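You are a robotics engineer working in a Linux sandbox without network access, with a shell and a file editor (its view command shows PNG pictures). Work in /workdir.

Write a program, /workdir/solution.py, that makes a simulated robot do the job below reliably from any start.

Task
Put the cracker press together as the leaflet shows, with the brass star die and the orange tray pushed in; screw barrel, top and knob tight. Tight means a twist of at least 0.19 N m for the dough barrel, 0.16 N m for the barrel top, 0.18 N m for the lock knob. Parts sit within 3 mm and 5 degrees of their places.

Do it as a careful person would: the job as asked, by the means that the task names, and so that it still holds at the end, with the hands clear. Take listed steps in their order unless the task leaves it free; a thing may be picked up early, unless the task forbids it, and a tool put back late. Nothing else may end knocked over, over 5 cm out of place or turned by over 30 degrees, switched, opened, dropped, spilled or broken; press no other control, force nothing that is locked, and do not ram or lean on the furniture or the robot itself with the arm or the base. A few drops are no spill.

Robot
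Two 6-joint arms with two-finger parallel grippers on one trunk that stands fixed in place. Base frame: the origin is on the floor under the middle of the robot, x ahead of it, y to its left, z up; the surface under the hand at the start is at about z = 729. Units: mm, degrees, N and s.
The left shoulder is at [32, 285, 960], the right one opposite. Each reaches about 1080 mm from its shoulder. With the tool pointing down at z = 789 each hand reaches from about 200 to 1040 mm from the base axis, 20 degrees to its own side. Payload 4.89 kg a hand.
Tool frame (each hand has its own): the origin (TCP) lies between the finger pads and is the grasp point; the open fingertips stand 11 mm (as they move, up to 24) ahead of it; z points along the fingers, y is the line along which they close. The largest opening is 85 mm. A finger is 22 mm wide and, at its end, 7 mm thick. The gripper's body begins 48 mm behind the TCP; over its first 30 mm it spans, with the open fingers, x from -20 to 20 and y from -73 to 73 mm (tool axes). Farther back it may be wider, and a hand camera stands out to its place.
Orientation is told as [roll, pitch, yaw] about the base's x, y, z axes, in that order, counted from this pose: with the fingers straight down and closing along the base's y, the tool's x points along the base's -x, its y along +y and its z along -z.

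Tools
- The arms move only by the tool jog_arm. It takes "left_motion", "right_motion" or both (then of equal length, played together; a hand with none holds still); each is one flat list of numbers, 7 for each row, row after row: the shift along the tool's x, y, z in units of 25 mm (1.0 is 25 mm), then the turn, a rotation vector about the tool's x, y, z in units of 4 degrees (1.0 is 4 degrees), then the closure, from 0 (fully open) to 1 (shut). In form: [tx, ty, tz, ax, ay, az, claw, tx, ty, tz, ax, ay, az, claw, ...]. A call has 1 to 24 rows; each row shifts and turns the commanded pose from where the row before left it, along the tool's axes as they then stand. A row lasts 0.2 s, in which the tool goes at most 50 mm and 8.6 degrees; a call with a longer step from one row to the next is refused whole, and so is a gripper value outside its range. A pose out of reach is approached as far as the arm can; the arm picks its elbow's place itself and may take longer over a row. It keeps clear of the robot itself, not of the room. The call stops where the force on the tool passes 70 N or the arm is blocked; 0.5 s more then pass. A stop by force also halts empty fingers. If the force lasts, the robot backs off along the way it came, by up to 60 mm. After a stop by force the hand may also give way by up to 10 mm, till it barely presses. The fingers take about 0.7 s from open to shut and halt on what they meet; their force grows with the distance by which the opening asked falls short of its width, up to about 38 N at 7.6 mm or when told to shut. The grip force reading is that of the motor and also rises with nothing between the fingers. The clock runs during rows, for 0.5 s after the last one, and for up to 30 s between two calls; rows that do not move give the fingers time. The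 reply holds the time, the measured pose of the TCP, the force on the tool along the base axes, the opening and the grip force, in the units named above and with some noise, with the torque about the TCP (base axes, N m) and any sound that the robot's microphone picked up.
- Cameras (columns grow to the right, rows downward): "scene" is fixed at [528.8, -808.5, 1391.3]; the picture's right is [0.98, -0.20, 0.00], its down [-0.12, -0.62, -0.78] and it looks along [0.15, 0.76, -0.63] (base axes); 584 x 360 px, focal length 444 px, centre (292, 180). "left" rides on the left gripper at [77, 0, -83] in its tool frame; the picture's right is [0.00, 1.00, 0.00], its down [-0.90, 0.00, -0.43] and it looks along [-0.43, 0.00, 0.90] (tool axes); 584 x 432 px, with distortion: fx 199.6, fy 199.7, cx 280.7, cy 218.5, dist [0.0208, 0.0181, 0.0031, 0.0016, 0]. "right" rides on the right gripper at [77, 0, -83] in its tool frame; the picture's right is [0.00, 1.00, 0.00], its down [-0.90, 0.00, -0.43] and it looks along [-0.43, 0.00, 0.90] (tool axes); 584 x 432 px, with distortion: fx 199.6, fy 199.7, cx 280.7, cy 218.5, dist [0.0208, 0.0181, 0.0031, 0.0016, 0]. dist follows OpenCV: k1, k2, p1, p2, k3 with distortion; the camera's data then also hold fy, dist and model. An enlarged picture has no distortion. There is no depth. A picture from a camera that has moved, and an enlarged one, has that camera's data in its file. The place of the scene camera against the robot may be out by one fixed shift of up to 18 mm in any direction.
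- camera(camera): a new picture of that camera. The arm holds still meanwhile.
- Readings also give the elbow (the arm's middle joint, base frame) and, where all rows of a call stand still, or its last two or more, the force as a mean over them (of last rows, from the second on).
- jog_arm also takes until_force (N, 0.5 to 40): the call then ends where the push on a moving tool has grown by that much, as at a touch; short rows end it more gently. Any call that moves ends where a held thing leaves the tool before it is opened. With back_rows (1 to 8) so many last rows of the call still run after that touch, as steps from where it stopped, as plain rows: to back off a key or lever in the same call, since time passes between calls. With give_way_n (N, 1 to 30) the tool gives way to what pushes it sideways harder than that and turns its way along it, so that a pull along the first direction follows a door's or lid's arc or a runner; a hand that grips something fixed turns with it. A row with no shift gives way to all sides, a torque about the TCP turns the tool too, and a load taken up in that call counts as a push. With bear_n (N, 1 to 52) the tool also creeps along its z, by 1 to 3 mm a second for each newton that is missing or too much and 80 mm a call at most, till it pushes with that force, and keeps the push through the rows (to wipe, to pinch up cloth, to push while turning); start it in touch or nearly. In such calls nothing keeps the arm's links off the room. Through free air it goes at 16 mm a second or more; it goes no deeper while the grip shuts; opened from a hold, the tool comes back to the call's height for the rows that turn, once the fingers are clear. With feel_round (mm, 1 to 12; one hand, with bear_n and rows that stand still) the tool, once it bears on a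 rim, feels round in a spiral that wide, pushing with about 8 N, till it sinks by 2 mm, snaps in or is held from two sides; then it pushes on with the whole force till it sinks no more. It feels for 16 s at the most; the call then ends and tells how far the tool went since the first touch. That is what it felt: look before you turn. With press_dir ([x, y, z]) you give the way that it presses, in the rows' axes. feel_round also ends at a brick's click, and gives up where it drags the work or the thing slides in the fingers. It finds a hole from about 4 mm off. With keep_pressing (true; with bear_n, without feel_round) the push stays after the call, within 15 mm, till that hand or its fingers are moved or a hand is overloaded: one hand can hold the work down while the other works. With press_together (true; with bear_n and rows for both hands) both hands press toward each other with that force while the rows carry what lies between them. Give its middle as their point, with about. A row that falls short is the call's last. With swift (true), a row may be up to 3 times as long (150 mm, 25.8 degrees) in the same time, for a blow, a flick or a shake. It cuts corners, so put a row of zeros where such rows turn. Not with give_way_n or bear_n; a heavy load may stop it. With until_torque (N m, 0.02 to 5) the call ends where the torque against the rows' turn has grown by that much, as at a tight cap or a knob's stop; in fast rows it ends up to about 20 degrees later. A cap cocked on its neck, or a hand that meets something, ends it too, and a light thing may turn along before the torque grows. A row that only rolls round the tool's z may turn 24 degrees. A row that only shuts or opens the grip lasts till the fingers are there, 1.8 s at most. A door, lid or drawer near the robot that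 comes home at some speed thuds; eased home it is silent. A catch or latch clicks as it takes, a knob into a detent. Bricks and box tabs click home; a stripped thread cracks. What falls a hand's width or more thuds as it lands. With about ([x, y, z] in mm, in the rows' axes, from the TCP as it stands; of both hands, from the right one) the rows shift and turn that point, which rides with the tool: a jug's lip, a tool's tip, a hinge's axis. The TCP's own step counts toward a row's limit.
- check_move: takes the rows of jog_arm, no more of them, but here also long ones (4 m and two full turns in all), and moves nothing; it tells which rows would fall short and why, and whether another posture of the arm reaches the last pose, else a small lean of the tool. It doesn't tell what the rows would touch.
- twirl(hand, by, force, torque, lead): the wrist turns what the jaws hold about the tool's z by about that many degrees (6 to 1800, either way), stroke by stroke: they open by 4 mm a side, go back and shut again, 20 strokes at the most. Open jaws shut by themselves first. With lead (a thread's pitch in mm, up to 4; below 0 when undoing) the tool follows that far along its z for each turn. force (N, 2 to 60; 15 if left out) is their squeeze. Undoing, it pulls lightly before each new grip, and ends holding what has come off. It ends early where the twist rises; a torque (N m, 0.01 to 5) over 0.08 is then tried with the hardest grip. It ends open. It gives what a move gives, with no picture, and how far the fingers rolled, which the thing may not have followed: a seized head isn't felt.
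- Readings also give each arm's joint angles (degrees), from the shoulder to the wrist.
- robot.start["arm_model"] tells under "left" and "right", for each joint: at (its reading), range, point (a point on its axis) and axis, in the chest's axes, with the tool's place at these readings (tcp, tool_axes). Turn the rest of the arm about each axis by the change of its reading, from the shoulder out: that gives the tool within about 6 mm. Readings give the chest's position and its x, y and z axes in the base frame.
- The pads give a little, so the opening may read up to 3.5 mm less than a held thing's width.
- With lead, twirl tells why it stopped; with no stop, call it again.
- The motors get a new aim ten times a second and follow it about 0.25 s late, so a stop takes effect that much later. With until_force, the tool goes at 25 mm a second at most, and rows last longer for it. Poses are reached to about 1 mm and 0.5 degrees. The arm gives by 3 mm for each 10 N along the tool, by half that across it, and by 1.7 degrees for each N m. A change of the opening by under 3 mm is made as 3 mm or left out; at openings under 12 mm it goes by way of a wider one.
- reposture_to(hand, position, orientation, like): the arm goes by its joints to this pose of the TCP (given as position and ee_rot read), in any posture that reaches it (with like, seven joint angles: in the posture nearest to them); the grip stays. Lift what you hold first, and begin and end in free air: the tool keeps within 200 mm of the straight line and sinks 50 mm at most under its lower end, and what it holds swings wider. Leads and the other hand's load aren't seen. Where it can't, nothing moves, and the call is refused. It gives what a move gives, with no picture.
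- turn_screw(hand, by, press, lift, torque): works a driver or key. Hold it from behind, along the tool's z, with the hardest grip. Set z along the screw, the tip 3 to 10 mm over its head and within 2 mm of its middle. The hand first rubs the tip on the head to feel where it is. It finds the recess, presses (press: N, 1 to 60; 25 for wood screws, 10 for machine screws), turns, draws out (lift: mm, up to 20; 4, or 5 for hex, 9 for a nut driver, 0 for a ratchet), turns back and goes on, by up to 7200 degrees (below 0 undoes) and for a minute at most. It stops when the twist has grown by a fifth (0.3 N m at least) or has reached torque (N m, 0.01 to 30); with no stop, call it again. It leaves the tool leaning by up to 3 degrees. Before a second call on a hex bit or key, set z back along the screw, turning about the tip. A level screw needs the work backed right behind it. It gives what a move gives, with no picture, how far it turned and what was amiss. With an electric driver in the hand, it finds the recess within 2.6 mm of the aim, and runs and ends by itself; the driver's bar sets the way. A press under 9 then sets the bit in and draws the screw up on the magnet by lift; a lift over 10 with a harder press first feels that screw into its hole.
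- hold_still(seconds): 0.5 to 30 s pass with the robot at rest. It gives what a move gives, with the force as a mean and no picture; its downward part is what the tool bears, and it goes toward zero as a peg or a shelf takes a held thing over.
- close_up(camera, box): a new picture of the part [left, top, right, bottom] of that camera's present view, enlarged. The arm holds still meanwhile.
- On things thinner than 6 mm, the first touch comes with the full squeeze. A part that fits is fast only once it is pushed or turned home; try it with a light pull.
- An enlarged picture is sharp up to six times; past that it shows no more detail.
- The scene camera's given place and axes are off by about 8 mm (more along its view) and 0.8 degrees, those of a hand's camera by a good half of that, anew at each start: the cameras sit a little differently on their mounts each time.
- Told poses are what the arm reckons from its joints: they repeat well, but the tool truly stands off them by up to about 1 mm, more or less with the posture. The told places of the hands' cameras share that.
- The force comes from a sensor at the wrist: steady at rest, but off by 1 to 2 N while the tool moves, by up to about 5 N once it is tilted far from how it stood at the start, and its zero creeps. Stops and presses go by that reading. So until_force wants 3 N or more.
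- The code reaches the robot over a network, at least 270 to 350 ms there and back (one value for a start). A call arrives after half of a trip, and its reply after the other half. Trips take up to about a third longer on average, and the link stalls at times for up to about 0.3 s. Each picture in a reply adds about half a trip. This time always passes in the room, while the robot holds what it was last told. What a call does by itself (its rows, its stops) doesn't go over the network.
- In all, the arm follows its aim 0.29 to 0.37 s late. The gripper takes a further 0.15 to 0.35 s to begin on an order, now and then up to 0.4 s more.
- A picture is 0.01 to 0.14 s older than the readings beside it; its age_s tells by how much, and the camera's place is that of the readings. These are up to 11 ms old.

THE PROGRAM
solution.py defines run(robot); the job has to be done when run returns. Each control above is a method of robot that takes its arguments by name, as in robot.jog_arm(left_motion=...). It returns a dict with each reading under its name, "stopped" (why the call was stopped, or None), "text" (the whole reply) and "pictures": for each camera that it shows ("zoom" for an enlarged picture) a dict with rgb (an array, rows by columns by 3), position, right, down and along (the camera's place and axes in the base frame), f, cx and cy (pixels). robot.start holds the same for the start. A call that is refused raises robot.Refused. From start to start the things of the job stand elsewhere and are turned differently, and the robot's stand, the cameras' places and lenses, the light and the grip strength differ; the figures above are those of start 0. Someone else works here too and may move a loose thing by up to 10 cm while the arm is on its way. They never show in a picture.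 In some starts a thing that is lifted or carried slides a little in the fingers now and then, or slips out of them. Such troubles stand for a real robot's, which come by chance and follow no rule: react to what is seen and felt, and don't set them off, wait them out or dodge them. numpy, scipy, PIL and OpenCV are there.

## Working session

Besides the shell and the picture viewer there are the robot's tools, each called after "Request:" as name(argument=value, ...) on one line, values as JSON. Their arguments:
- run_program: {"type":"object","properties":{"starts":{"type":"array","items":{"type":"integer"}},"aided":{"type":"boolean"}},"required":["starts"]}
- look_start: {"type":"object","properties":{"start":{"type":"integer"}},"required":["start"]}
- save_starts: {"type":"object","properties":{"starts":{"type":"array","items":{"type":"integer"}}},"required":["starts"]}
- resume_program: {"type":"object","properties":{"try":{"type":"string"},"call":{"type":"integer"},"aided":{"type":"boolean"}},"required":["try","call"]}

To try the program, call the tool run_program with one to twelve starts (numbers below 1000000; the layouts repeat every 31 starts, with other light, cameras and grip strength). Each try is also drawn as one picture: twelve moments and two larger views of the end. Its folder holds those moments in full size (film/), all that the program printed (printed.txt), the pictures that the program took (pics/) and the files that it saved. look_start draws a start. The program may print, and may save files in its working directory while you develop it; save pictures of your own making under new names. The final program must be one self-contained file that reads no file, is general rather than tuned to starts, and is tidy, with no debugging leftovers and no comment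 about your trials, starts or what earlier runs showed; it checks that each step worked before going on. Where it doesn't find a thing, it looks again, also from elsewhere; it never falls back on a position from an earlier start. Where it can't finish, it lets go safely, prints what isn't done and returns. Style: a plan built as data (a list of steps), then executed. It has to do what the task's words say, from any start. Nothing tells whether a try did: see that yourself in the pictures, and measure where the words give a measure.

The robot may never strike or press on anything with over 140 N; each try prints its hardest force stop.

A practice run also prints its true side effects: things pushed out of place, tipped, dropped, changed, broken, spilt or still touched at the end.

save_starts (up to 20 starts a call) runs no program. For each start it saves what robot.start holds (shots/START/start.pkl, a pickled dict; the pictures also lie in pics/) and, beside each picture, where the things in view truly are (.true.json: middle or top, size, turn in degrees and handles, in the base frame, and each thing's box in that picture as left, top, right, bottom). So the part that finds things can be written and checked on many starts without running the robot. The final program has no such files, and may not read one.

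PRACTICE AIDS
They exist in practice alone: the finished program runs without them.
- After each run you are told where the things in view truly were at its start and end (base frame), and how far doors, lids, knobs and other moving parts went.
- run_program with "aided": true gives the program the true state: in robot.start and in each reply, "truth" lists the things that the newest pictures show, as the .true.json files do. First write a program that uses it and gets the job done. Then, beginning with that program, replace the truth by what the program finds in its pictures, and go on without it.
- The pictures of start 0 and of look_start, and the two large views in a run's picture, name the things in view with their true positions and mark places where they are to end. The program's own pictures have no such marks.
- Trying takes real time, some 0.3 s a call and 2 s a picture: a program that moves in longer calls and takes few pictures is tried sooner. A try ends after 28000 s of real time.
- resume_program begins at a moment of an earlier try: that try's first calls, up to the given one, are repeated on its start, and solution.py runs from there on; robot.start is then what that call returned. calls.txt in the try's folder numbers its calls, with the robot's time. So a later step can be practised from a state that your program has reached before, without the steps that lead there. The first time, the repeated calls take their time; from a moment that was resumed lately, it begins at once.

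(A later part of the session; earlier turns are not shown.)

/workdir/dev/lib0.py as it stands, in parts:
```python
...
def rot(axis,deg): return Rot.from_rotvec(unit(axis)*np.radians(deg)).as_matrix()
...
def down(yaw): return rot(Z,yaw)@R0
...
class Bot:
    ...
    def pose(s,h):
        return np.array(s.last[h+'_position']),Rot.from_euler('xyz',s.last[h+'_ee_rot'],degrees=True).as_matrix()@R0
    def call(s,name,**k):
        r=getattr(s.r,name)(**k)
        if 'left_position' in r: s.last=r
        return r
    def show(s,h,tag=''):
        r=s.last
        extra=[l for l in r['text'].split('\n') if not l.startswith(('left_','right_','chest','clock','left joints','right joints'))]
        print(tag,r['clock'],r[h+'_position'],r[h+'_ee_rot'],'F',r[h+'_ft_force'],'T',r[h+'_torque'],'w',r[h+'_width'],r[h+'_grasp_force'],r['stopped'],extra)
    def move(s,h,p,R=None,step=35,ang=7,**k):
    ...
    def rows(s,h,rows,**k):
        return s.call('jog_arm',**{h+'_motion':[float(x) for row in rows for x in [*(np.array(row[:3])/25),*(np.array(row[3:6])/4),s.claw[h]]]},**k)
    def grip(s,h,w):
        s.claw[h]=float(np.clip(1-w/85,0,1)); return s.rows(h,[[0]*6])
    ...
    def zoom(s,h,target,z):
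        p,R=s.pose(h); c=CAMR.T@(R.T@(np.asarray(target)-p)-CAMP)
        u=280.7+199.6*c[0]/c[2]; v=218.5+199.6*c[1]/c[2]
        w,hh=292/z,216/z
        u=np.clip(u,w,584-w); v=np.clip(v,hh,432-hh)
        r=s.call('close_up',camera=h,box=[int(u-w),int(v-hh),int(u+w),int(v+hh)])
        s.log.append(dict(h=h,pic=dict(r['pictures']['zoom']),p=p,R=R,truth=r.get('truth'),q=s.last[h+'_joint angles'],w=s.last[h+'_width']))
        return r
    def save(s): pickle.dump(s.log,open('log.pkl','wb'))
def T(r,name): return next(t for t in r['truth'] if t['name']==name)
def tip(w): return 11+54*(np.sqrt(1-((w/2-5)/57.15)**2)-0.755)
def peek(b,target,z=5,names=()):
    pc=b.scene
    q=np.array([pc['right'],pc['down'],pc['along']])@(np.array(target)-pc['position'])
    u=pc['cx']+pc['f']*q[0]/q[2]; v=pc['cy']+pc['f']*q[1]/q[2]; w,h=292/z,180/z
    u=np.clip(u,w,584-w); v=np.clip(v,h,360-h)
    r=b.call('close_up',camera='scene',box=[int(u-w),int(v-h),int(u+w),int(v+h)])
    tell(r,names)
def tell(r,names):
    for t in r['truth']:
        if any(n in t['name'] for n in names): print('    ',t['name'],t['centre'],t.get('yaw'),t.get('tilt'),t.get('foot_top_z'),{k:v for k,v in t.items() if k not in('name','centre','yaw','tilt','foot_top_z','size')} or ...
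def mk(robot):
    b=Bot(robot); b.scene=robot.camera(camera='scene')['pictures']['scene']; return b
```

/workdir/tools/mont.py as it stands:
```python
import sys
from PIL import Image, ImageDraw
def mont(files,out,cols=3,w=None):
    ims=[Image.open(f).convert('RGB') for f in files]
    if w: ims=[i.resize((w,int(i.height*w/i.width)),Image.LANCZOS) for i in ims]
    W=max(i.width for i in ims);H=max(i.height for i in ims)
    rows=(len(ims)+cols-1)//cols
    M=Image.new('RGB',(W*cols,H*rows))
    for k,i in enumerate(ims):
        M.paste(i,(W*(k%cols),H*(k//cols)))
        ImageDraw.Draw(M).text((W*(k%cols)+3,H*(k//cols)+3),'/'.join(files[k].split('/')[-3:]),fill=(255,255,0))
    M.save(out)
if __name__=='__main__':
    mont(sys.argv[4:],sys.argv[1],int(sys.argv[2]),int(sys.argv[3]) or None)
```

Request:
run_program(starts=[7], aided=true)

```text
start 7: the program ran to its end; ended at 127 s after 96 calls; force stops 0; side effects: none; picture: runs/006_start7/film.png
truly, at the start (base frame, mm): press stand middle [889.0, -59.0, 779.0], turned -90.0 degrees; catch tray middle [905.0, 258.0, 750.0], turned -47.0 degrees; star die middle [719.0, 89.0, 744.0], turned -30.0 degrees; plunger middle [976.0, 147.0, 806.0], turned -48.0 degrees; plunger handle middle [905.0, -215.0, 749.0], turned -146.0 degrees; dough barrel middle [733.0, -148.0, 759.0], turned 85.0 degrees; barrel top middle [931.0, -331.0, 752.0], turned 80.0 degrees; lock knob middle [712.0, -296.0, 749.0], turned -50.0 degrees; ribbon die middle [769.0, 215.0, 747.0], turned -59.0 degrees; press parts board middle [864.0, 180.0, 737.0], turned -84.0 degrees; press parts board middle [837.0, -294.0, 737.0], turned -95.0 degrees
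truly, at the end (base frame, mm): press stand middle [889.0, -59.0, 779.0], turned -90.0 degrees; catch tray middle [905.0, 258.0, 750.0], turned -47.0 degrees; star die middle [719.0, 89.0, 744.0], turned -30.0 degrees; plunger middle [976.0, 147.0, 806.0], turned -48.0 degrees; plunger handle middle [905.0, -215.0, 749.0], turned -146.0 degrees; dough barrel middle [733.0, -148.0, 759.0], turned 85.0 degrees; barrel top middle [931.0, -331.0, 752.0], turned 80.0 degrees; lock knob middle [712.0, -296.0, 749.0], turned -50.0 degrees; press parts board middle [837.0, -294.0, 737.0], turned -95.0 degrees; ribbon die middle [769.0, 215.0, 747.0], turned -59.0 degrees; press parts board middle [864.0, 180.0, 737.0], turned -84.0 degrees
  0. ]
[-0.3, 0, 2, 0, 0, 0]        1 got [ 0.4  2.3 23.8  0.   0.   0. ] err [ 0.4  0.3 -0.2  0.   0.   0. ]
[0, 0.3, -2, 0, 0, 0]        1 got [ 0.3  2.2 21.6  0.   0.   0. ] err [ 0.3 -0.1 -0.4  0.   0.   0. ]
[0, 0.3, -2, 0, 0, 0]        1 got [ 0.1  2.2 19.8  0.   0.   0. ] err [ 0.1 -0.4 -0.2  0.   0.   0. ]
[0, 0.3, -2, 0, 0, 0]        1 got [ 0.1  3.5 17.7  0.   0.   0. ] err [ 0.1  0.6 -0.3  0.   0.   0. ]
[0, 0.3, -2, 0, 0, 0]        1 got [ 0.   3.5 15.8  0.   0.   0. ] err [ 0.   0.3 -0.2  0.   0.   0. ]
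[0, 0.3, -2, 0, 0, 0]        1 got [ 0.   3.5 13.7  0.   0.   0. ] err [ 0.   0.  -0.3  0.   0.   0. ]
[0, 0.3, -2, 0, 0, 0]        1 got [-0.1  3.5 11.9  0.   0.   0. ] err [-0.1 -0.3 -0.1  0.   0.   0. ]
[0, 0, -3, 0, 0, 0]          2 got [ 0.4  4.2 11.8  0.   0.   0. ] err [ 0.4  0.4 -0.2  0.   0.   0. ]
[0, 0, -3, 0, 0, 0]          2 got [ 0.2  3.7 11.7  0.   0.   0. ] err [ 0.2 -0.1 -0.3  0.   0.   0. ]
[0, 0, -3, 0, 0, 0]          2 got [ 0.6  4.2 11.6  0.   0.   0. ] err [ 0.6  0.4 -0.4  0.   0.   0. ]
[0, 0, -3, 0, 0, 0]          2 got [ 0.6  4.5 11.4  0.   0.   0. ] err [ 0.6  0.7 -0.6  0.   0.   0. ]
[0.4, 0, -3, 0, 0, 0]        2 got [ 0.7  4.5 11.7  0.   0.   0. ] err [ 0.3  0.7 -0.3  0.   0.   0. ]
[0.4, 0, -3, 0, 0, 0]        2 got [ 0.7  4.5 11.8  0.   0.   0. ] err [-0.1  0.7 -0.2  0.   0.   0. ]
[0.4, 0, -3, 0, 0, 0]        2 got [ 1.4  3.8 11.9  0.   0.   0. ] err [ 0.2  0.  -0.1  0.   0.   0. ]
[0.4, 0, -3, 0, 0, 0]        2 got [ 1.5  3.8 11.6  0.   0.   0. ] err [-0.1  0.  -0.4  0.   0.   0. ]
70 97.5 [699.0, -146.7, 937.8] [0.0, -0.1, 0.0] F [0.4, 0.0, 0.3] T [0.01, 0.04, 0.0] w 70.0 0.1 None []
50 99.8 [699.0, -146.7, 937.8] [0.0, -0.1, 0.0] F [0.5, 0.1, 0.1] T [0.0, 0.05, 0.0] w 50.2 0.0 None []
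30 102.0 [699.0, -146.7, 937.8] [0.0, -0.1, 0.0] F [0.6, 0.1, 0.0] T [0.0, 0.07, 0.0] w 30.0 0.0 None []
20 104.2 [699.0, -146.7, 937.8] [0.0, -0.1, 0.0] F [0.3, 0.1, 0.2] T [0.0, 0.03, -0.01] w 20.1 0.0 None []
12 106.4 [699.0, -146.7, 937.8] [0.0, -0.1, 0.0] F [0.5, 0.0, 0.0] T [0.01, 0.05, 0.0] w 11.9 0.1 None []
8 108.5 [699.0, -146.7, 937.8] [0.0, -0.1, 0.0] F [0.6, -0.1, 0.1] T [0.02, 0.08, 0.0] w 7.9 0.0 None []
4 111.5 [699.0, -146.7, 937.8] [0.0, -0.1, 0.0] F [0.3, 0.1, 0.3] T [0.01, 0.03, 0.0] w 3.6 0.0 None []
0 113.9 [699.0, -146.7, 937.8] [0.0, -0.1, 0.0] F [0.4, 0.1, 0.1] T [-0.01, 0.03, 0.0] w 0.0 17.9 None []
85 116.7 [699.0, -146.7, 937.8] [0.0, -0.1, 0.0] F [0.6, 0.0, 0.4] T [0.02, 0.08, 0.0] w 85.1 0.1 None []
```

```bash
cd /workdir; R=$(ls -d runs/* | tail -1); cat $R/printed.txt; python3 tools/mont.py tmp/a.png 3 0 $R/pics/*zoom.png
```

```text
[0.4, 0, 0, 0, 0, 0]         1 got [0. 0. 0. 0. 0. 0.] err [-0.4  0.   0.   0.   0.   0. ]
[0.4, 0, 0, 0, 0, 0]         1 got [ 1.1 -0.3  0.1  0.   0.   0. ] err [ 0.3 -0.3  0.1  0.   0.   0. ]
[0.4, 0, 0, 0, 0, 0]         1 got [ 1.6  0.8 -0.1  0.   0.   0. ] err [ 0.4  0.8 -0.1  0.   0.   0. ]
[0.4, 0, 0, 0, 0, 0]         1 got [ 1.6  0.8 -0.1  0.   0.   0. ] err [-0.   0.8 -0.1  0.   0.   0. ]
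[0.4, 0, 0, 0, 0, 0]         1 got [ 2.2 -0.1 -0.3  0.   0.   0. ] err [ 0.2 -0.1 -0.3  0.   0.   0. ]
[0.4, 0, 0, 0, 0, 0]         1 got [ 2.2 -0.1 -0.2  0.   0.   0. ] err [-0.2 -0.1 -0.2  0.   0.   0. ]
[0.4, 0, 0, 0, 0, 0]         1 got [ 2.2 -0.1 -0.2  0.   0.   0. ] err [-0.6 -0.1 -0.2  0.   0.   0. ]
[0.4, 0, 0, 0, 0, 0]         1 got [ 3.6  0.3 -0.1  0.   0.   0. ] err [ 0.4  0.3 -0.1  0.   0.   0. ]
[-0.4, 0, 0, 0, 0, 0]        1 got [ 3.6  0.3 -0.   0.   0.   0. ] err [ 0.8  0.3 -0.   0.   0.   0. ]
[-0.4, 0, 0, 0, 0, 0]        1 got [ 2.7  0.2 -0.1  0.   0.   0. ] err [ 0.3  0.2 -0.1  0.   0.   0. ]
[-0.4, 0, 0, 0, 0, 0]        1 got [ 2.7  0.3 -0.2  0.   0.   0. ] err [ 0.7  0.3 -0.2  0.   0.   0. ]
[-0.4, 0, 0, 0, 0, 0]        1 got [2.  0.7 0.1 0.  0.  0. ] err [0.4 0.7 0.1 0.  0.  0. ]
[-0.4, 0, 0, 0, 0, 0]        1 got [ 1.6 -0.2 -0.1  0.   0.   0. ] err [ 0.4 -0.2 -0.1  0.   0.   0. ]
[-0.4, 0, 0, 0, 0, 0]        1 got [ 1.7  0.  -0.2  0.   0.   0. ] err [ 0.9  0.  -0.2  0.   0.   0. ]
[-0.4, 0, 0, 0, 0, 0]        1 got [ 0.4  0.5 -0.1  0.   0.   0. ] err [-0.   0.5 -0.1  0.   0.   0. ]
[-0.4, 0, 0, 0, 0, 0]        1 got [ 0.4  0.4 -0.2  0.   0.   0. ] err [ 0.4  0.4 -0.2  0.   0.   0. ]
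[0, 0.4, 0, 0, 0, 0]         1 got [ 0.4  0.5 -0.2  0.   0.   0. ] err [ 0.4  0.1 -0.2  0.   0.   0. ]
[0, 0.4, 0, 0, 0, 0]         1 got [-0.2  1.  -0.5  0.   0.   0. ] err [-0.2  0.2 -0.5  0.   0.   0. ]
[0, 0.4, 0, 0, 0, 0]         1 got [-0.2  1.  -0.5  0.   0.   0. ] err [-0.2 -0.2 -0.5  0.   0.   0. ]
[0, 0.4, 0, 0, 0, 0]         1 got [ 0.3  2.  -0.3  0.   0.   0. ] err [ 0.3  0.4 -0.3  0.   0.   0. ]
[0, 0.4, 0, 0, 0, 0]         1 got [ 0.3  2.  -0.3  0.   0.   0. ] err [ 0.3  0.  -0.3  0.   0.   0. ]
[0, 0, 10, 0, 0, 0]          1 got [ 0.1  1.9 10.2  0.   0.1  0. ] err [ 0.1 -0.1  0.2  0.   0.1  0. ]
[0, 0, -10, 0, 0, 0]         1 got [-0.1  2.  -0.4  0.   0.   0. ] err [-0.1  0.  -0.4  0.   0.   0. ]
[0, 0, 10, 0, 0, 0]          1 got [0.2 1.9 9.7 0.  0.1 0. ] err [ 0.2 -0.1 -0.3  0.   0.1  0. ]
[0, 0, -10, 0, 0, 0]         1 got [ 0.2  1.9 -0.4  0.   0.   0. ] err [ 0.2 -0.1 -0.4  0.   0.   0. ]
[0, 0, 10, 0, 0, 0]          1 got [0.3 2.  9.5 0.  0.1 0. ] err [ 0.3  0.  -0.5  0.   0.1  0. ]
[0, 0, -10, 0, 0, 0]         1 got [ 0.6  2.  -0.4  0.   0.   0. ] err [ 0.6  0.  -0.4  0.   0.   0. ]
[10, 0, 0, 0, 0, 0]          1 got [10.4  2.   0.4  0.   0.   0. ] err [0.4 0.  0.4 0.  0.  0. ]
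[0, 0, 0, 0, 0, 0]           1 got [10.3  2.   0.3  0.   0.   0. ] err [0.3 0.  0.3 0.  0.  0. ]
[-10, 0, 0, 0, 0, 0]         1 got [ 0.5  2.  -0.1  0.   0.1  0. ] err [ 0.5  0.  -0.1  0.   0.1  0. ]
[0, 0, 0, 0, 0, 0]           1 got [ 0.5  2.  -0.2  0.   0.   0. ] err [ 0.5  0.  -0.2  0.   0.   0. ]
[10, 0, 0, 0, 0, 0]          1 got [10.6  2.3 -0.   0.   0.   0. ] err [ 0.6  0.3 -0.   0.   0.   0. ]
[0, 0, 0, 0, 0, 0]           1 got [10.5  2.3 -0.2  0.   0.   0. ] err [ 0.5  0.3 -0.2  0.   0.   0. ]
[-10, 0, 0, 0, 0, 0]         1 got [ 0.6  2.  -0.3  0.   0.1  0. ] err [ 0.6  0.  -0.3  0.   0.1  0. ]
[0, 0, 0, 0, 0, 0]           1 got [ 0.6  2.  -0.4  0.   0.   0. ] err [ 0.6  0.  -0.4  0.   0.   0. ]
[10, 0, 0, 0, 0, 0]          1 got [10.5  2.2 -0.   0.   0.   0. ] err [ 0.5  0.2 -0.   0.   0.   0. ]
[0, 0, 0, 0, 0, 0]           1 got [10.   2.3 -0.2  0.   0.   0. ] err [-0.   0.3 -0.2  0.   0.   0. ]
[-10, 0, 0, 0, 0, 0]         1 got [ 0.1  2.1 -0.4  0.   0.1  0. ] err [ 0.1  0.1 -0.4  0.   0.1  0. ]
[0, 0, 0, 0, 0, 0]           1 got [ 0.2  2.1 -0.5  0.   0.   0. ] err [ 0.2  0.1 -0.5  0.   0.   0. ]
[0, 10, 0, 0, 0, 0]          3 got [ 0.2 12.1 -0.5  0.   0.   0. ] err [ 0.2  0.1 -0.5  0.   0.   0. ]
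[0, -10, 0, 0, 0, 0]         3 got [ 0.2  1.8 -0.5  0.   0.   0. ] err [ 0.2 -0.2 -0.5  0.   0.   0. ]
[0, 10, 0, 0, 0, 0]          3 got [ 0.4 12.2 -0.4  0.   0.   0. ] err [ 0.4  0.2 -0.4  0.   0.   0. ]
[0, -10, 0, 0, 0, 0]         3 got [ 0.3  2.2 -0.4  0.   0.   0. ] err [ 0.3  0.2 -0.4  0.   0.   0. ]
[0, 10, 0, 0, 0, 0]          3 got [ 0.1 12.4 -0.2  0.   0.   0. ] err [ 0.1  0.4 -0.2  0.   0.   0. ]
[0, -10, 0, 0, 0, 0]         3 got [ 0.9  2.7 -0.3  0.   0.   0. ] err [ 0.9  0.7 -0.3  0.   0.   0. ]
[0.3, 0, 2, 0, 0, 0]         1 got [0.5 2.6 1.9 0.  0.  0. ] err [ 0.2  0.6 -0.1  0.   0.   0. ]
[0.3, 0, 2, 0, 0, 0]         1 got [0.4 2.4 3.7 0.  0.  0. ] err [-0.2  0.4 -0.3  0.   0.   0. ]
[0.3, 0, 2, 0, 0, 0]         1 got [1.2 1.7 5.5 0.  0.  0. ] err [ 0.3 -0.3 -0.5  0.   0.   0. ]
[0.3, 0, 2, 0, 0, 0]         1 got [1.  1.9 7.9 0.  0.  0. ] err [-0.2 -0.1 -0.1  0.   0.   0. ]
[0.3, 0, 2, 0, 0, 0]         1 got [1.8 2.5 9.6 0.  0.  0. ] err [ 0.3  0.5 -0.4  0.   0.   0. ]
[0.3, 0, 2, 0, 0, 0]         1 got [ 1.6  2.5 11.6  0.   0.   0. ] err [-0.2  0.5 -0.4  0.   0.   0. ]
[-0.3, 0, 2, 0, 0, 0]        1 got [ 1.6  2.6 13.8  0.   0.   0. ] err [ 0.1  0.6 -0.2  0.   0.   0. ]
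[-0.3, 0, 2, 0, 0, 0]        1 got [ 1.1  1.8 15.9  0.   0.   0. ] err [-0.1 -0.2 -0.1  0.   0.   0. ]
[-0.3, 0, 2, 0, 0, 0]        1 got [ 1.3  1.7 17.8  0.   0.   0. ] err [ 0.4 -0.3 -0.2  0.   0.   0. ]
[-0.3, 0, 2, 0, 0, 0]        1 got [ 0.4  2.  19.4  0.   0.   0. ] err [-0.2  0.  -0.6  0.   0.   0. ]
[-0.3, 0, 2, 0, 0, 0]        1 got [ 0.   2.2 21.8  0.   0.   0. ] err [-0.3  0.2 -0.2  0.   0.   0. ]
[-0.3, 0, 2, 0, 0, 0]        1 got [ 0.4  2.3 23.8  0.   0.   0. ] err [ 0.4  0.3 -0.2  0.   0.   0. ]
[0, 0.3, -2, 0, 0, 0]        1 got [ 0.3  2.2 21.6  0.   0.   0. ] err [ 0.3 -0.1 -0.4  0.   0.   0. ]
[0, 0.3, -2, 0, 0, 0]        1 got [ 0.1  2.2 19.8  0.   0.   0. ] err [ 0.1 -0.4 -0.2  0.   0.   0. ]
[0, 0.3, -2, 0, 0, 0]        1 got [ 0.1  3.5 17.7  0.   0.   0. ] err [ 0.1  0.6 -0.3  0.   0.   0. ]
[0, 0.3, -2, 0, 0, 0]        1 got [ 0.   3.5 15.8  0.   0.   0. ] err [ 0.   0.3 -0.2  0.   0.   0. ]
[0, 0.3, -2, 0, 0, 0]        1 got [ 0.   3.5 13.7  0.   0.   0. ] err [ 0.   0.  -0.3  0.   0.   0. ]
[0, 0.3, -2, 0, 0, 0]        1 got [-0.1  3.5 11.9  0.   0.   0. ] err [-0.1 -0.3 -0.1  0.   0.   0. ]
[0, 0, -3, 0, 0, 0]          2 got [ 0.4  4.2 11.8  0.   0.   0. ] err [ 0.4  0.4 -0.2  0.   0.   0. ]
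[0, 0, -3, 0, 0, 0]          2 got [ 0.2  3.7 11.7  0.   0.   0. ] err [ 0.2 -0.1 -0.3  0.   0.   0. ]
[0, 0, -3, 0, 0, 0]          2 got [ 0.6  4.2 11.6  0.   0.   0. ] err [ 0.6  0.4 -0.4  0.   0.   0. ]
[0, 0, -3, 0, 0, 0]          2 got [ 0.6  4.5 11.4  0.   0.   0. ] err [ 0.6  0.7 -0.6  0.   0.   0. ]
[0.4, 0, -3, 0, 0, 0]        2 got [ 0.7  4.5 11.7  0.   0.   0. ] err [ 0.3  0.7 -0.3  0.   0.   0. ]
[0.4, 0, -3, 0, 0, 0]        2 got [ 0.7  4.5 11.8  0.   0.   0. ] err [-0.1  0.7 -0.2  0.   0.   0. ]
[0.4, 0, -3, 0, 0, 0]        2 got [ 1.4  3.8 11.9  0.   0.   0. ] err [ 0.2  0.  -0.1  0.   0.   0. ]
[0.4, 0, -3, 0, 0, 0]        2 got [ 1.5  3.8 11.6  0.   0.   0. ] err [-0.1  0.  -0.4  0.   0.   0. ]
70 97.5 [699.0, -146.7, 937.8] [0.0, -0.1, 0.0] F [0.4, 0.0, 0.3] T [0.01, 0.04, 0.0] w 70.0 0.1 None []
50 99.8 [699.0, -146.7, 937.8] [0.0, -0.1, 0.0] F [0.5, 0.1, 0.1] T [0.0, 0.05, 0.0] w 50.2 0.0 None []
30 102.0 [699.0, -146.7, 937.8] [0.0, -0.1, 0.0] F [0.6, 0.1, 0.0] T [0.0, 0.07, 0.0] w 30.0 0.0 None []
20 104.2 [699.0, -146.7, 937.8] [0.0, -0.1, 0.0] F [0.3, 0.1, 0.2] T [0.0, 0.03, -0.01] w 20.1 0.0 None []
12 106.4 [699.0, -146.7, 937.8] [0.0, -0.1, 0.0] F [0.5, 0.0, 0.0] T [0.01, 0.05, 0.0] w 11.9 0.1 None []
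8 108.5 [699.0, -146.7, 937.8] [0.0, -0.1, 0.0] F [0.6, -0.1, 0.1] T [0.02, 0.08, 0.0] w 7.9 0.0 None []
4 111.5 [699.0, -146.7, 937.8] [0.0, -0.1, 0.0] F [0.3, 0.1, 0.3] T [0.01, 0.03, 0.0] w 3.6 0.0 None []
0 113.9 [699.0, -146.7, 937.8] [0.0, -0.1, 0.0] F [0.4, 0.1, 0.1] T [-0.01, 0.03, 0.0] w 0.0 17.9 None []
85 116.7 [699.0, -146.7, 937.8] [0.0, -0.1, 0.0] F [0.6, 0.0, 0.4] T [0.02, 0.08, 0.0] w 85.1 0.1 None []
```

View /workdir/tmp/a.png

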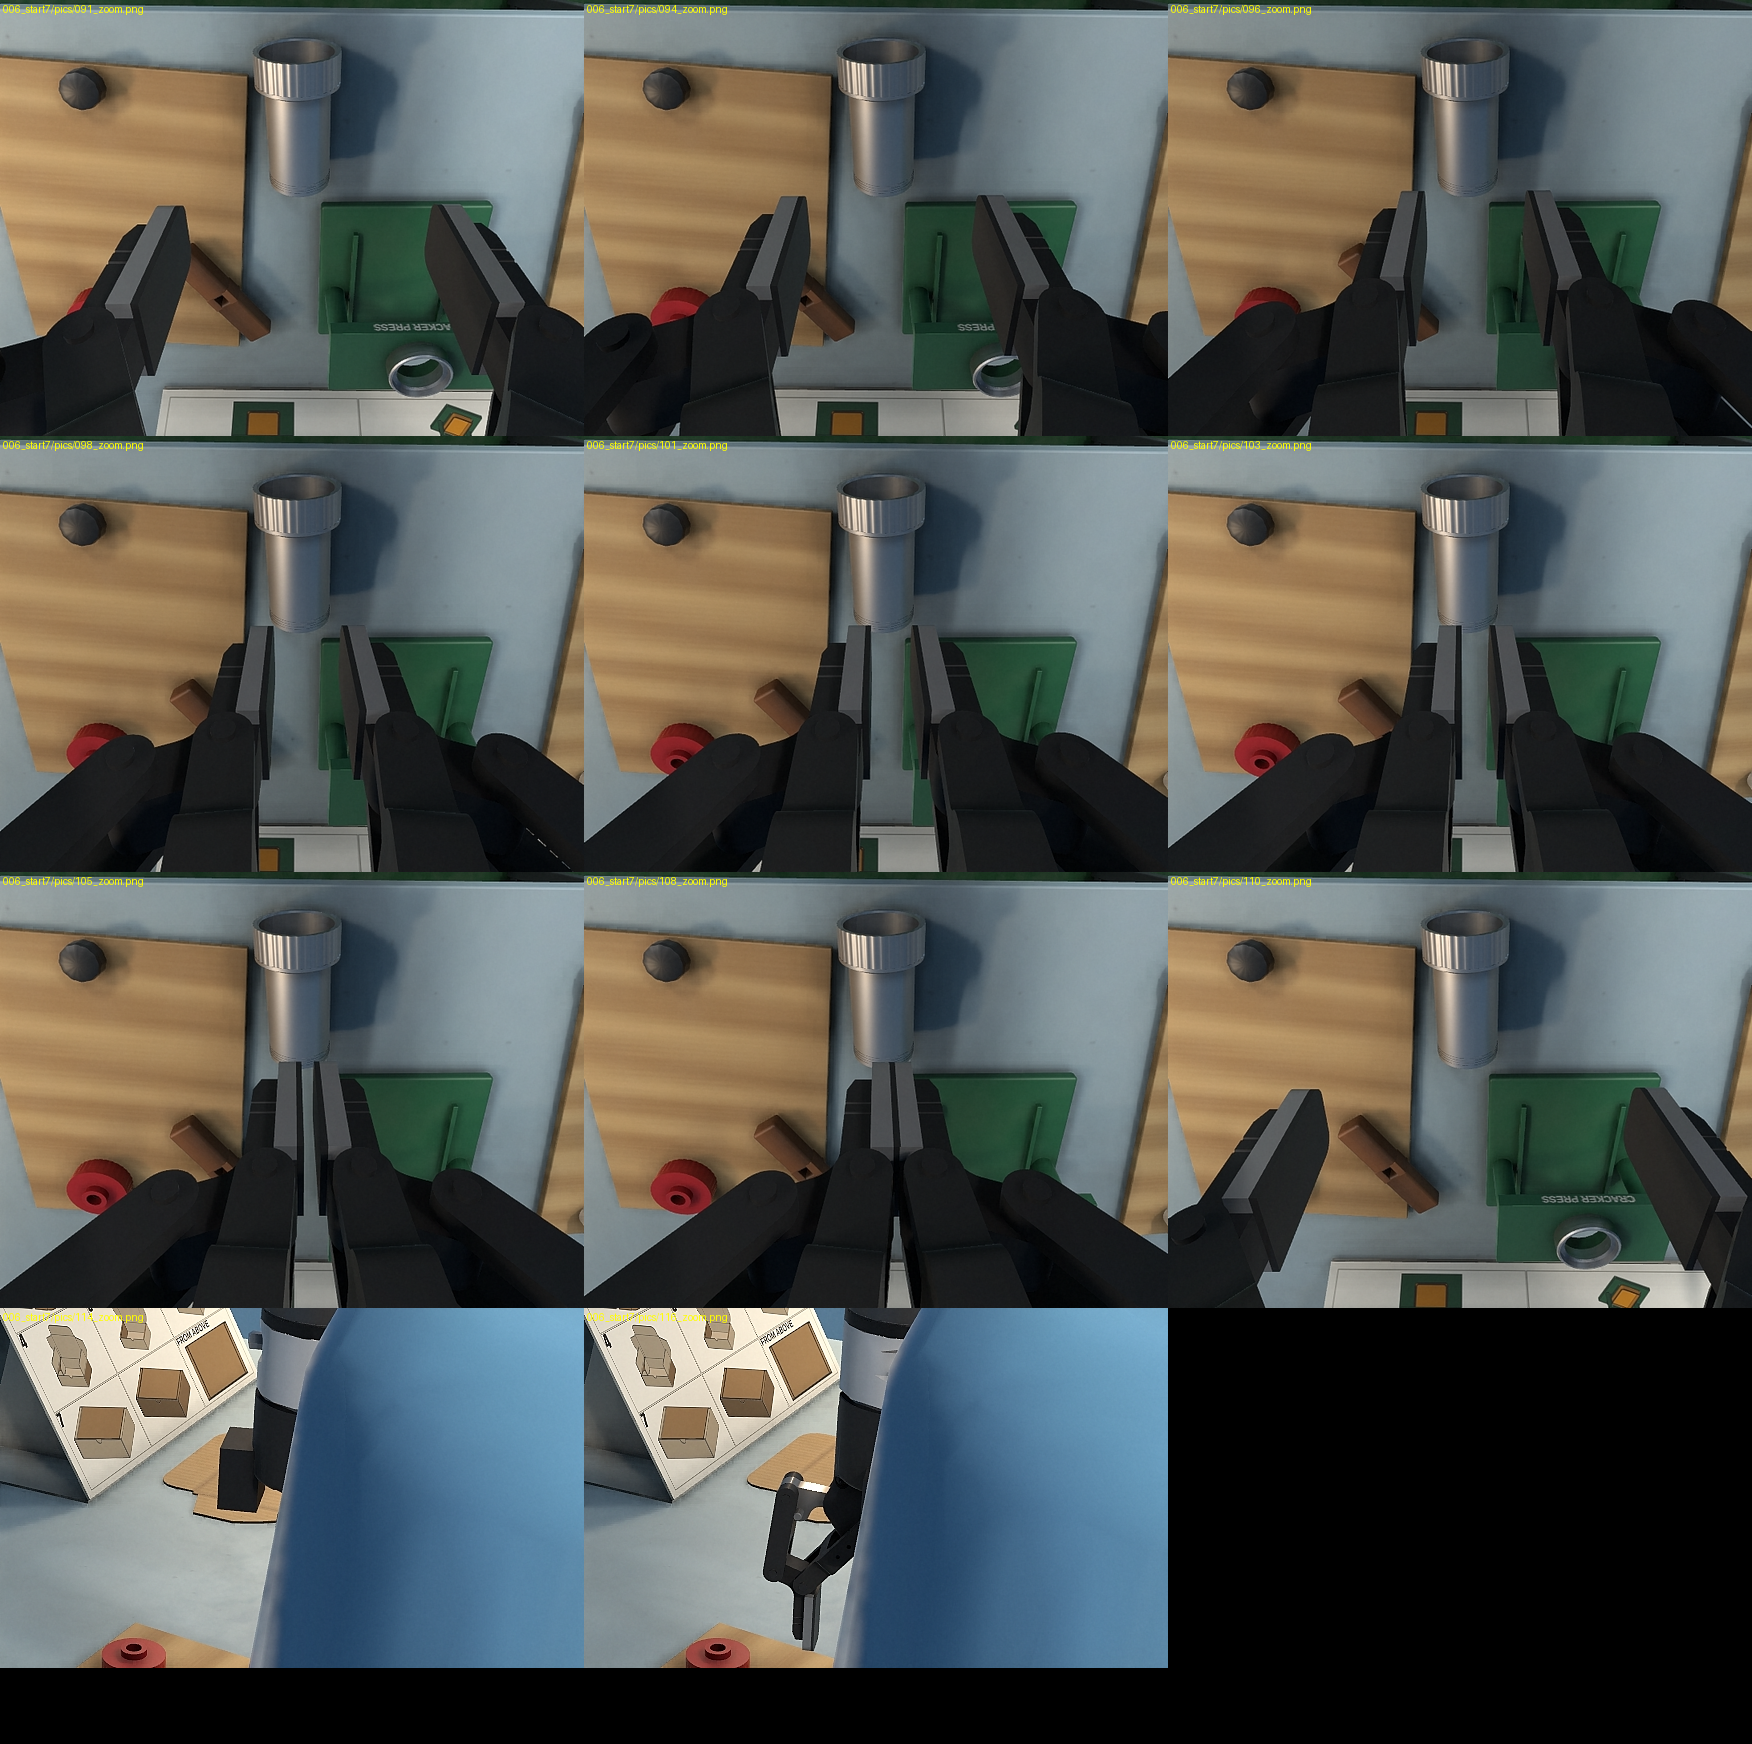

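```bash
cd /workdir; sed -i "s/r\['stopped'\],extra)/[e.replace('the force on the tool changed by as much as was asked; the commanded pose now lies on the row'+chr(39)+'s line, as far along as the tool got','TOUCH') for e in extra] or '')/" dev/lib0.py; cat > dev/e5.py <<'EOF'
def run(robot):
    b=mk(robot); h='right'
    b.move('left',[650,150,1000],down(0)); b.move('left',[600,150,1100],down(-60)@rot(Y,-60)); b.grip('left',85)
    for yaw in (30,120):
        b.move(h,[720,-80,1020],down(yaw)); b.zoom('left',[720,-80,1120],1.4)
    b.move('left',[450,450,1050],down(0))
    o=np.array([744.4,-34.3,735.6])
    a=rot(Z,98.75)@Y; c=np.array([848,-308.1,765]); R=down(8.75)@rot(Y,-45); p=c+a*0-R[:,2]*8
    b.move(h,p+[0,0,200],R); b.move(h,p+[0,0,50],R); b.move(h,p,R,until_force=6); b.show(h); b.grip(h,0); b.show(h,'barrel')
    b.move(h,p+[0,0,150],R); b.call('hold_still',seconds=1); b.show(h); r=b.zoom(h,b.pose(h)[0],1.3); tell(r,['dough'])
    R=down(159)@rot(Y,45); p=np.array([760,-190,743.6+50])-R[:,2]*8
    b.move(h,p+[0,0,150],down(80)); b.move(h,p+[0,0,150],R); b.move(h,p+[0,0,10],R); b.show(h); r=b.zoom(h,b.pose(h)[0],1.3); tell(r,['dough'])
    b.move(h,p+[0,0,-5],R,step=1.5,until_force=4); b.show(h); b.grip(h,70); b.rows(h,[[0,0,-30,0,0,0]]*3); r=b.zoom(h,p,1.5); tell(r,['dough'])
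    c=np.array(T(r,'dough barrel')['centre']); g=np.array([0,0,100-30+tip(44)]); c[2]=743.6
    R=down(100)
    b.move(h,c+g+[0,0,70],R); b.move(h,c+g,R,until_force=6); b.grip(h,0); b.show(h); b.move(h,c+g+[0,0,130],R); b.call('hold_still',seconds=1); b.show(h)
    b.move(h,o+g+[0,0,135],R); r=b.zoom(h,b.pose(h)[0]-[0,0,50],2); tell(r,['dough','stand','star']); b.show(h)
    b.move(h,o+g+[0,0,105],R); b.move(h,o+g+[0,0,70],R,step=1.5,until_force=5); b.show(h,'down'); print(b.pose(h)[0]-g-o); peek(b,o+[0,0,110],5,['dough','stand','star'])
    b.save()
EOF
cat dev/lib0.py dev/e5.py > solution.py
```

```text
(no output)
```

Request:
resume_program(try="005_start14", call=52, aided=true)

```text
start 14: the program ran to its end; ended at 153 s after 34 calls; force stops 0; side effects: none; picture: runs/007_start14/film.png
truly, at the start (base frame, mm): press stand middle [749.0, -15.0, 782.0], turned 165.0 degrees; catch tray middle [912.0, 297.0, 753.0], turned -103.0 degrees; star die middle [750.0, 109.0, 750.0], turned 4.0 degrees; plunger middle [809.0, 168.0, 809.0], turned -87.0 degrees; plunger handle middle [623.0, -249.0, 752.0], turned -110.0 degrees; dough barrel middle [847.0, -308.0, 765.0], turned 99.0 degrees; barrel top middle [758.0, -322.0, 755.0], turned 132.0 degrees; lock knob middle [604.0, -156.0, 752.0], turned -140.0 degrees; brown mailer left inner wall middle [659.0, -537.0, 737.0], turned to 0.0 degrees (shut 90.0, open 0.0); brown mailer left wall top middle [656.0, -566.0, 737.0], turned to 0.0 degrees (shut 90.0, open 0.0); press parts board middle [720.0, -222.0, 740.0], turned -92.0 degrees; ribbon die middle [736.0, 244.0, 750.0], turned -62.0 degrees; brown mailer left outer wall middle [652.0, -596.0, 737.0], turned to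 0.0 degrees (shut 90.0, open 0.0); brown mailer left front ear middle [566.0, -590.0, 737.0], turned to -0.0 degrees (shut 90.0, open 0.0); brown mailer left back ear middle [738.0, -608.0, 737.0], turned to 0.0 degrees (shut 90.0, open 0.0); press parts board middle [829.0, 204.0, 740.0], turned -87.0 degrees
truly, at the end (base frame, mm): press stand middle [749.0, -15.0, 782.0], turned 165.0 degrees; catch tray middle [750.0, -16.0, 757.0], turned 165.0 degrees; star die middle [743.0, -34.0, 830.0], turned 3.0 degrees; plunger middle [809.0, 167.0, 809.0], turned -82.0 degrees; plunger handle middle [624.0, -249.0, 752.0], turned -110.0 degrees; dough barrel middle [762.0, -189.0, 794.0], turned -29.0 degrees; barrel top middle [758.0, -322.0, 755.0], turned 132.0 degrees; lock knob middle [604.0, -156.0, 752.0], turned -140.0 degrees; press parts board middle [720.0, -222.0, 740.0], turned -92.0 degrees; press parts board middle [829.0, 204.0, 740.0], turned -87.0 degrees; ribbon die middle [736.0, 244.0, 750.0], turned -62.0 degrees; press leaflet middle [1093.0, -114.0, 868.0], turned -92.0 degrees
truly, parts that move: brown mailer left inner wall turns from 90 (shut) to 0 (open) degrees: 0 at the start, 0 to 0 on the way, 0 at the end; brown mailer left wall top turns from 90 (shut) to 0 (open) degrees: 0 at the start, 0 to 0 on the way, 0 at the end; brown mailer left outer wall turns from 90 (shut) to 0 (open) degrees: 0 at the start, 0 to 0 on the way, 0 at the end; brown mailer left front ear turns from 90 (shut) to 0 (open) degrees: -0 at the start, -0 to -0 on the way, -0 at the end; brown mailer left back ear turns from 90 (shut) to 0 (open) degrees: 0 at the start, 0 to 0 on the way, 0 at the end; brown mailer left lid wing turns from 90 (shut) to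 0 (open) degrees: 0 at the start, 0 to 0 on the way, 0 at the end
 106.7 [842.5, -309.2, 770.3] [0.4, -44.8, 8.2] F [-1.2, 0.1, 0.0] T [-0.04, -0.11, -0.05] w 85.2 0.0 
barrel 109.3 [842.5, -309.1, 770.2] [0.5, -44.8, 8.2] F [-1.2, 0.3, 0.1] T [-0.05, -0.05, -0.06] w 43.2 23.9 
 113.2 [841.6, -309.1, 920.1] [0.0, -45.3, 8.5] F [-0.8, 0.2, -4.5] T [-0.04, -0.1, -0.06] w 43.2 24.0 
     dough barrel [846.0, -308.0, 915.0] 96.0 90 [882.0, 949.0] 
 122.7 [755.0, -187.6, 809.3] [0.0, 44.9, 158.8] F [-0.9, 1.8, -4.1] T [-0.21, -0.09, -0.12] w 43.2 23.5 
     dough barrel [759.0, -189.0, 804.0] -32.0 0 [754.0, 854.0] 
 126.1 [755.4, -187.7, 798.5] [0.0, 45.1, 158.9] F [-1.1, 1.7, -2.1] T [-0.25, -0.04, -0.17] w 43.2 24.0 ['stopped in row 11 (right hand): TOUCH']
     dough barrel [760.0, -189.0, 794.0] -32.0 0 [744.0, 844.0] 
 139.5 [760.4, -189.2, 835.1] [-0.1, -0.1, 100.4] F [-0.5, -0.7, 0.0] T [0.08, -0.04, 0.0] w 44.0 23.7 
 142.9 [760.4, -189.3, 965.6] [0.1, 0.1, 100.0] F [-0.5, -0.1, 0.1] T [-0.01, -0.09, -0.03] w 0.0 19.6 
     press stand [749.0, -15.0, 782.0] 165.0 0 [736.0, 828.0] 
     star die [743.0, -34.0, 830.0] 3.0 0 [824.0, 837.0] 
     dough barrel [762.0, -189.0, 794.0] -29.0 0 [744.0, 844.0] 
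 144.9 [743.9, -33.9, 962.2] [0.2, 0.2, 100.0] F [-0.1, 0.0, 0.1] T [-0.02, -0.02, 0.0] w 0.0 18.8 
down 152.3 [744.9, -34.2, 896.7] [-0.4, -0.1, 100.0] F [-0.7, 0.3, 0.7] T [-0.06, -0.11, 0.0] w 0.0 19.1 
[ 0.5         0.1        69.31439619]
     press stand [749.0, -15.0, 782.0] 165.0 0 [736.0, 828.0] 
     star die [743.0, -34.0, 830.0] 3.0 0 [824.0, 837.0] 
     dough barrel [762.0, -189.0, 794.0] -29.0 0 [744.0, 844.0]
```

```bash
cd /workdir; R=$(ls -d runs/* | tail -1); tail -3 $R/calls.txt; python3 tools/mont.py tmp/a.png 3 0 $(ls $R/pics/*zoom.png | tail -7)
```

```text
84 146.5 s jog_arm
85 152.3 s jog_arm
86 152.6 s close_up
```

View /workdir/tmp/a.png

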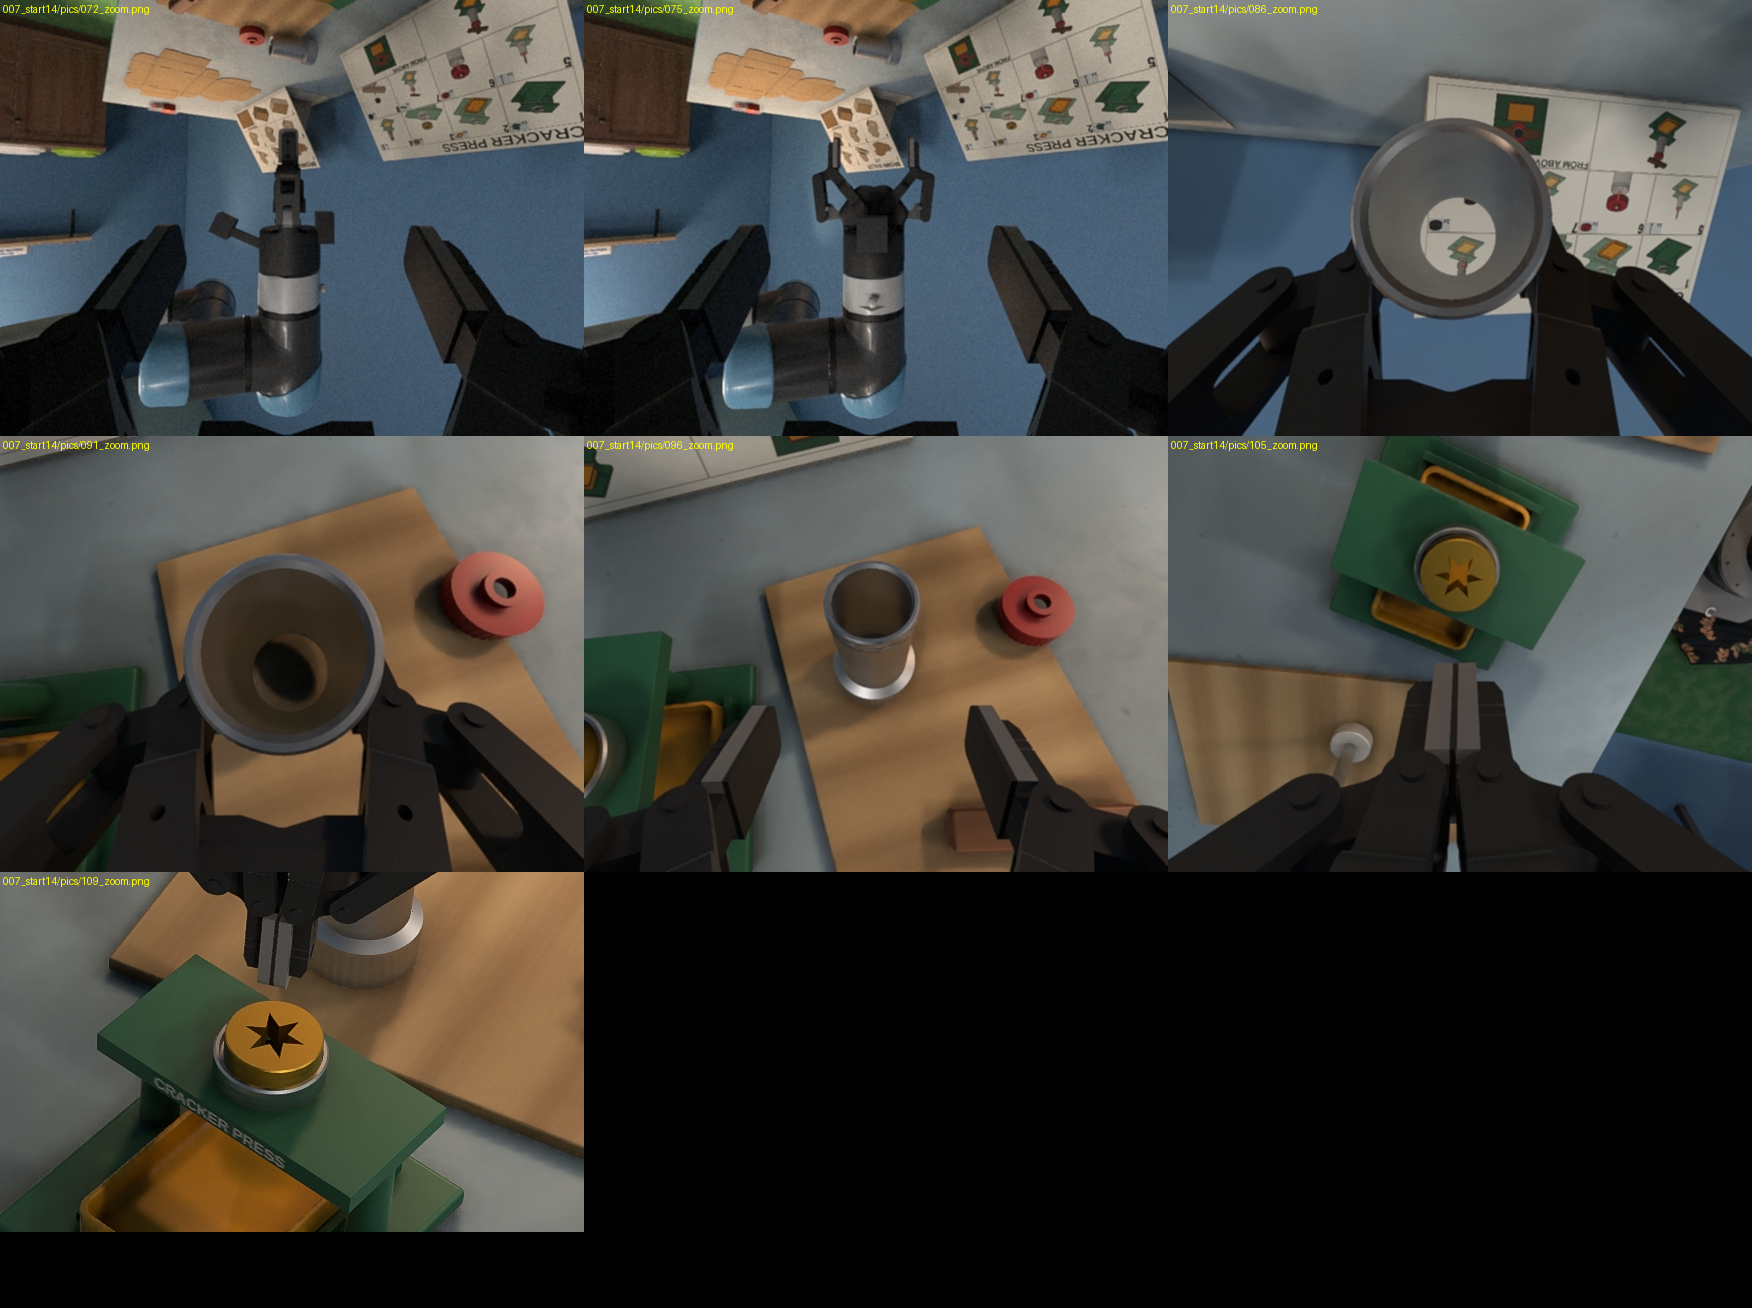

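```bash
cd /workdir; tail -14 runs/007_start14/calls.txt; cat > dev/e6.py <<'EOF'
def run(robot):
    b=mk(robot); h='right'
    o=np.array([744.4,-34.3,735.6]); R=down(100); c=np.array([762,-189,743.6]); g=np.array([0,0,100-30+tip(44)])
    b.move(h,c+g+[0,0,70],R); b.grip(h,70); b.move(h,c+g,R,until_force=6); b.grip(h,0); b.show(h)
    for i in range(4):
        b.rows(h,[[0,0,-2,0,0,0]]*2); b.show(h)
    b.call('hold_still',seconds=1); b.show(h)
    b.move(h,c+g+[0,0,130],R,step=15); b.show(h); b.call('hold_still',seconds=1); b.show(h)
    b.move(h,o+g+[0,0,135],R,step=15); b.show(h);r=b.zoom(h,b.pose(h)[0]-[0,0,50],2); tell(r,['dough','stand','star']); b.show(h)
    b.move(h,o+g+[0,0,105],R); b.move(h,o+g+[0,0,70],R,step=1.5,until_force=5); b.show(h,'down'); print(b.pose(h)[0]-g-o); peek(b,o+[0,0,110],5,['dough','stand','star'])
    b.save()
EOF
cat dev/lib0.py dev/e6.py > solution.py
python3 - <<'EOF'
import pickle,numpy as np,cv2
log=pickle.load(open('/workdir/runs/007_start14/log.pkl','rb'))
from scipy.spatial.transform import Rotation as Rot
ims=[]
for e,yaw,ax in zip(log[:2],(30,120),(0,1)):
    p=e['pic']; R=Rot.from_euler('z',yaw,degrees=True).as_matrix()@np.diag([-1.,1,-1])
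    a,z=np.meshgrid(np.arange(-150,150,.4),np.arange(-320,40,.4))
    P=np.array([720,-80,1020])+a[...,None]*R[:,ax]+z[...,None]*R[:,2]
    C=np.array([p['right'],p['down'],p['along']]); q=(P-p['position'])@C.T-[1.5,-1,7.5]
    im=cv2.remap(p['rgb'],(q[...,0]/q[...,2]*p['f']+p['cx']).astype('f'),(q[...,1]/q[...,2]*p['f']+p['cy']).astype('f'),1)
    im=np.clip(im*1.8,0,255).astype('u1')
    for k in range(-140,150,20): x=int((k+150)/.4); cv2.line(im,(x,0),(x,900),(255,255,0),1); cv2.putText(im,str(k),(x,12),0,.4,(255,255,255))
    for k in range(-300,40,20): y=int((k+320)/.4); cv2.line(im,(0,y),(750,y),(255,255,0),1); cv2.putText(im,str(k),(0,y),0,.4,(255,255,255))
    ims.append(im)
cv2.imwrite('/workdir/tmp/b.png',np.hstack(ims)[...,::-1])
EOF
```

```text
73 126.1 s jog_arm
74 128.0 s jog_arm
75 129.6 s jog_arm
76 129.9 s close_up
77 133.2 s jog_arm
78 137.0 s jog_arm
79 139.5 s jog_arm
80 141.2 s jog_arm
81 142.9 s hold_still
82 144.9 s jog_arm
83 145.2 s close_up
84 146.5 s jog_arm
85 152.3 s jog_arm
86 152.6 s close_up
```

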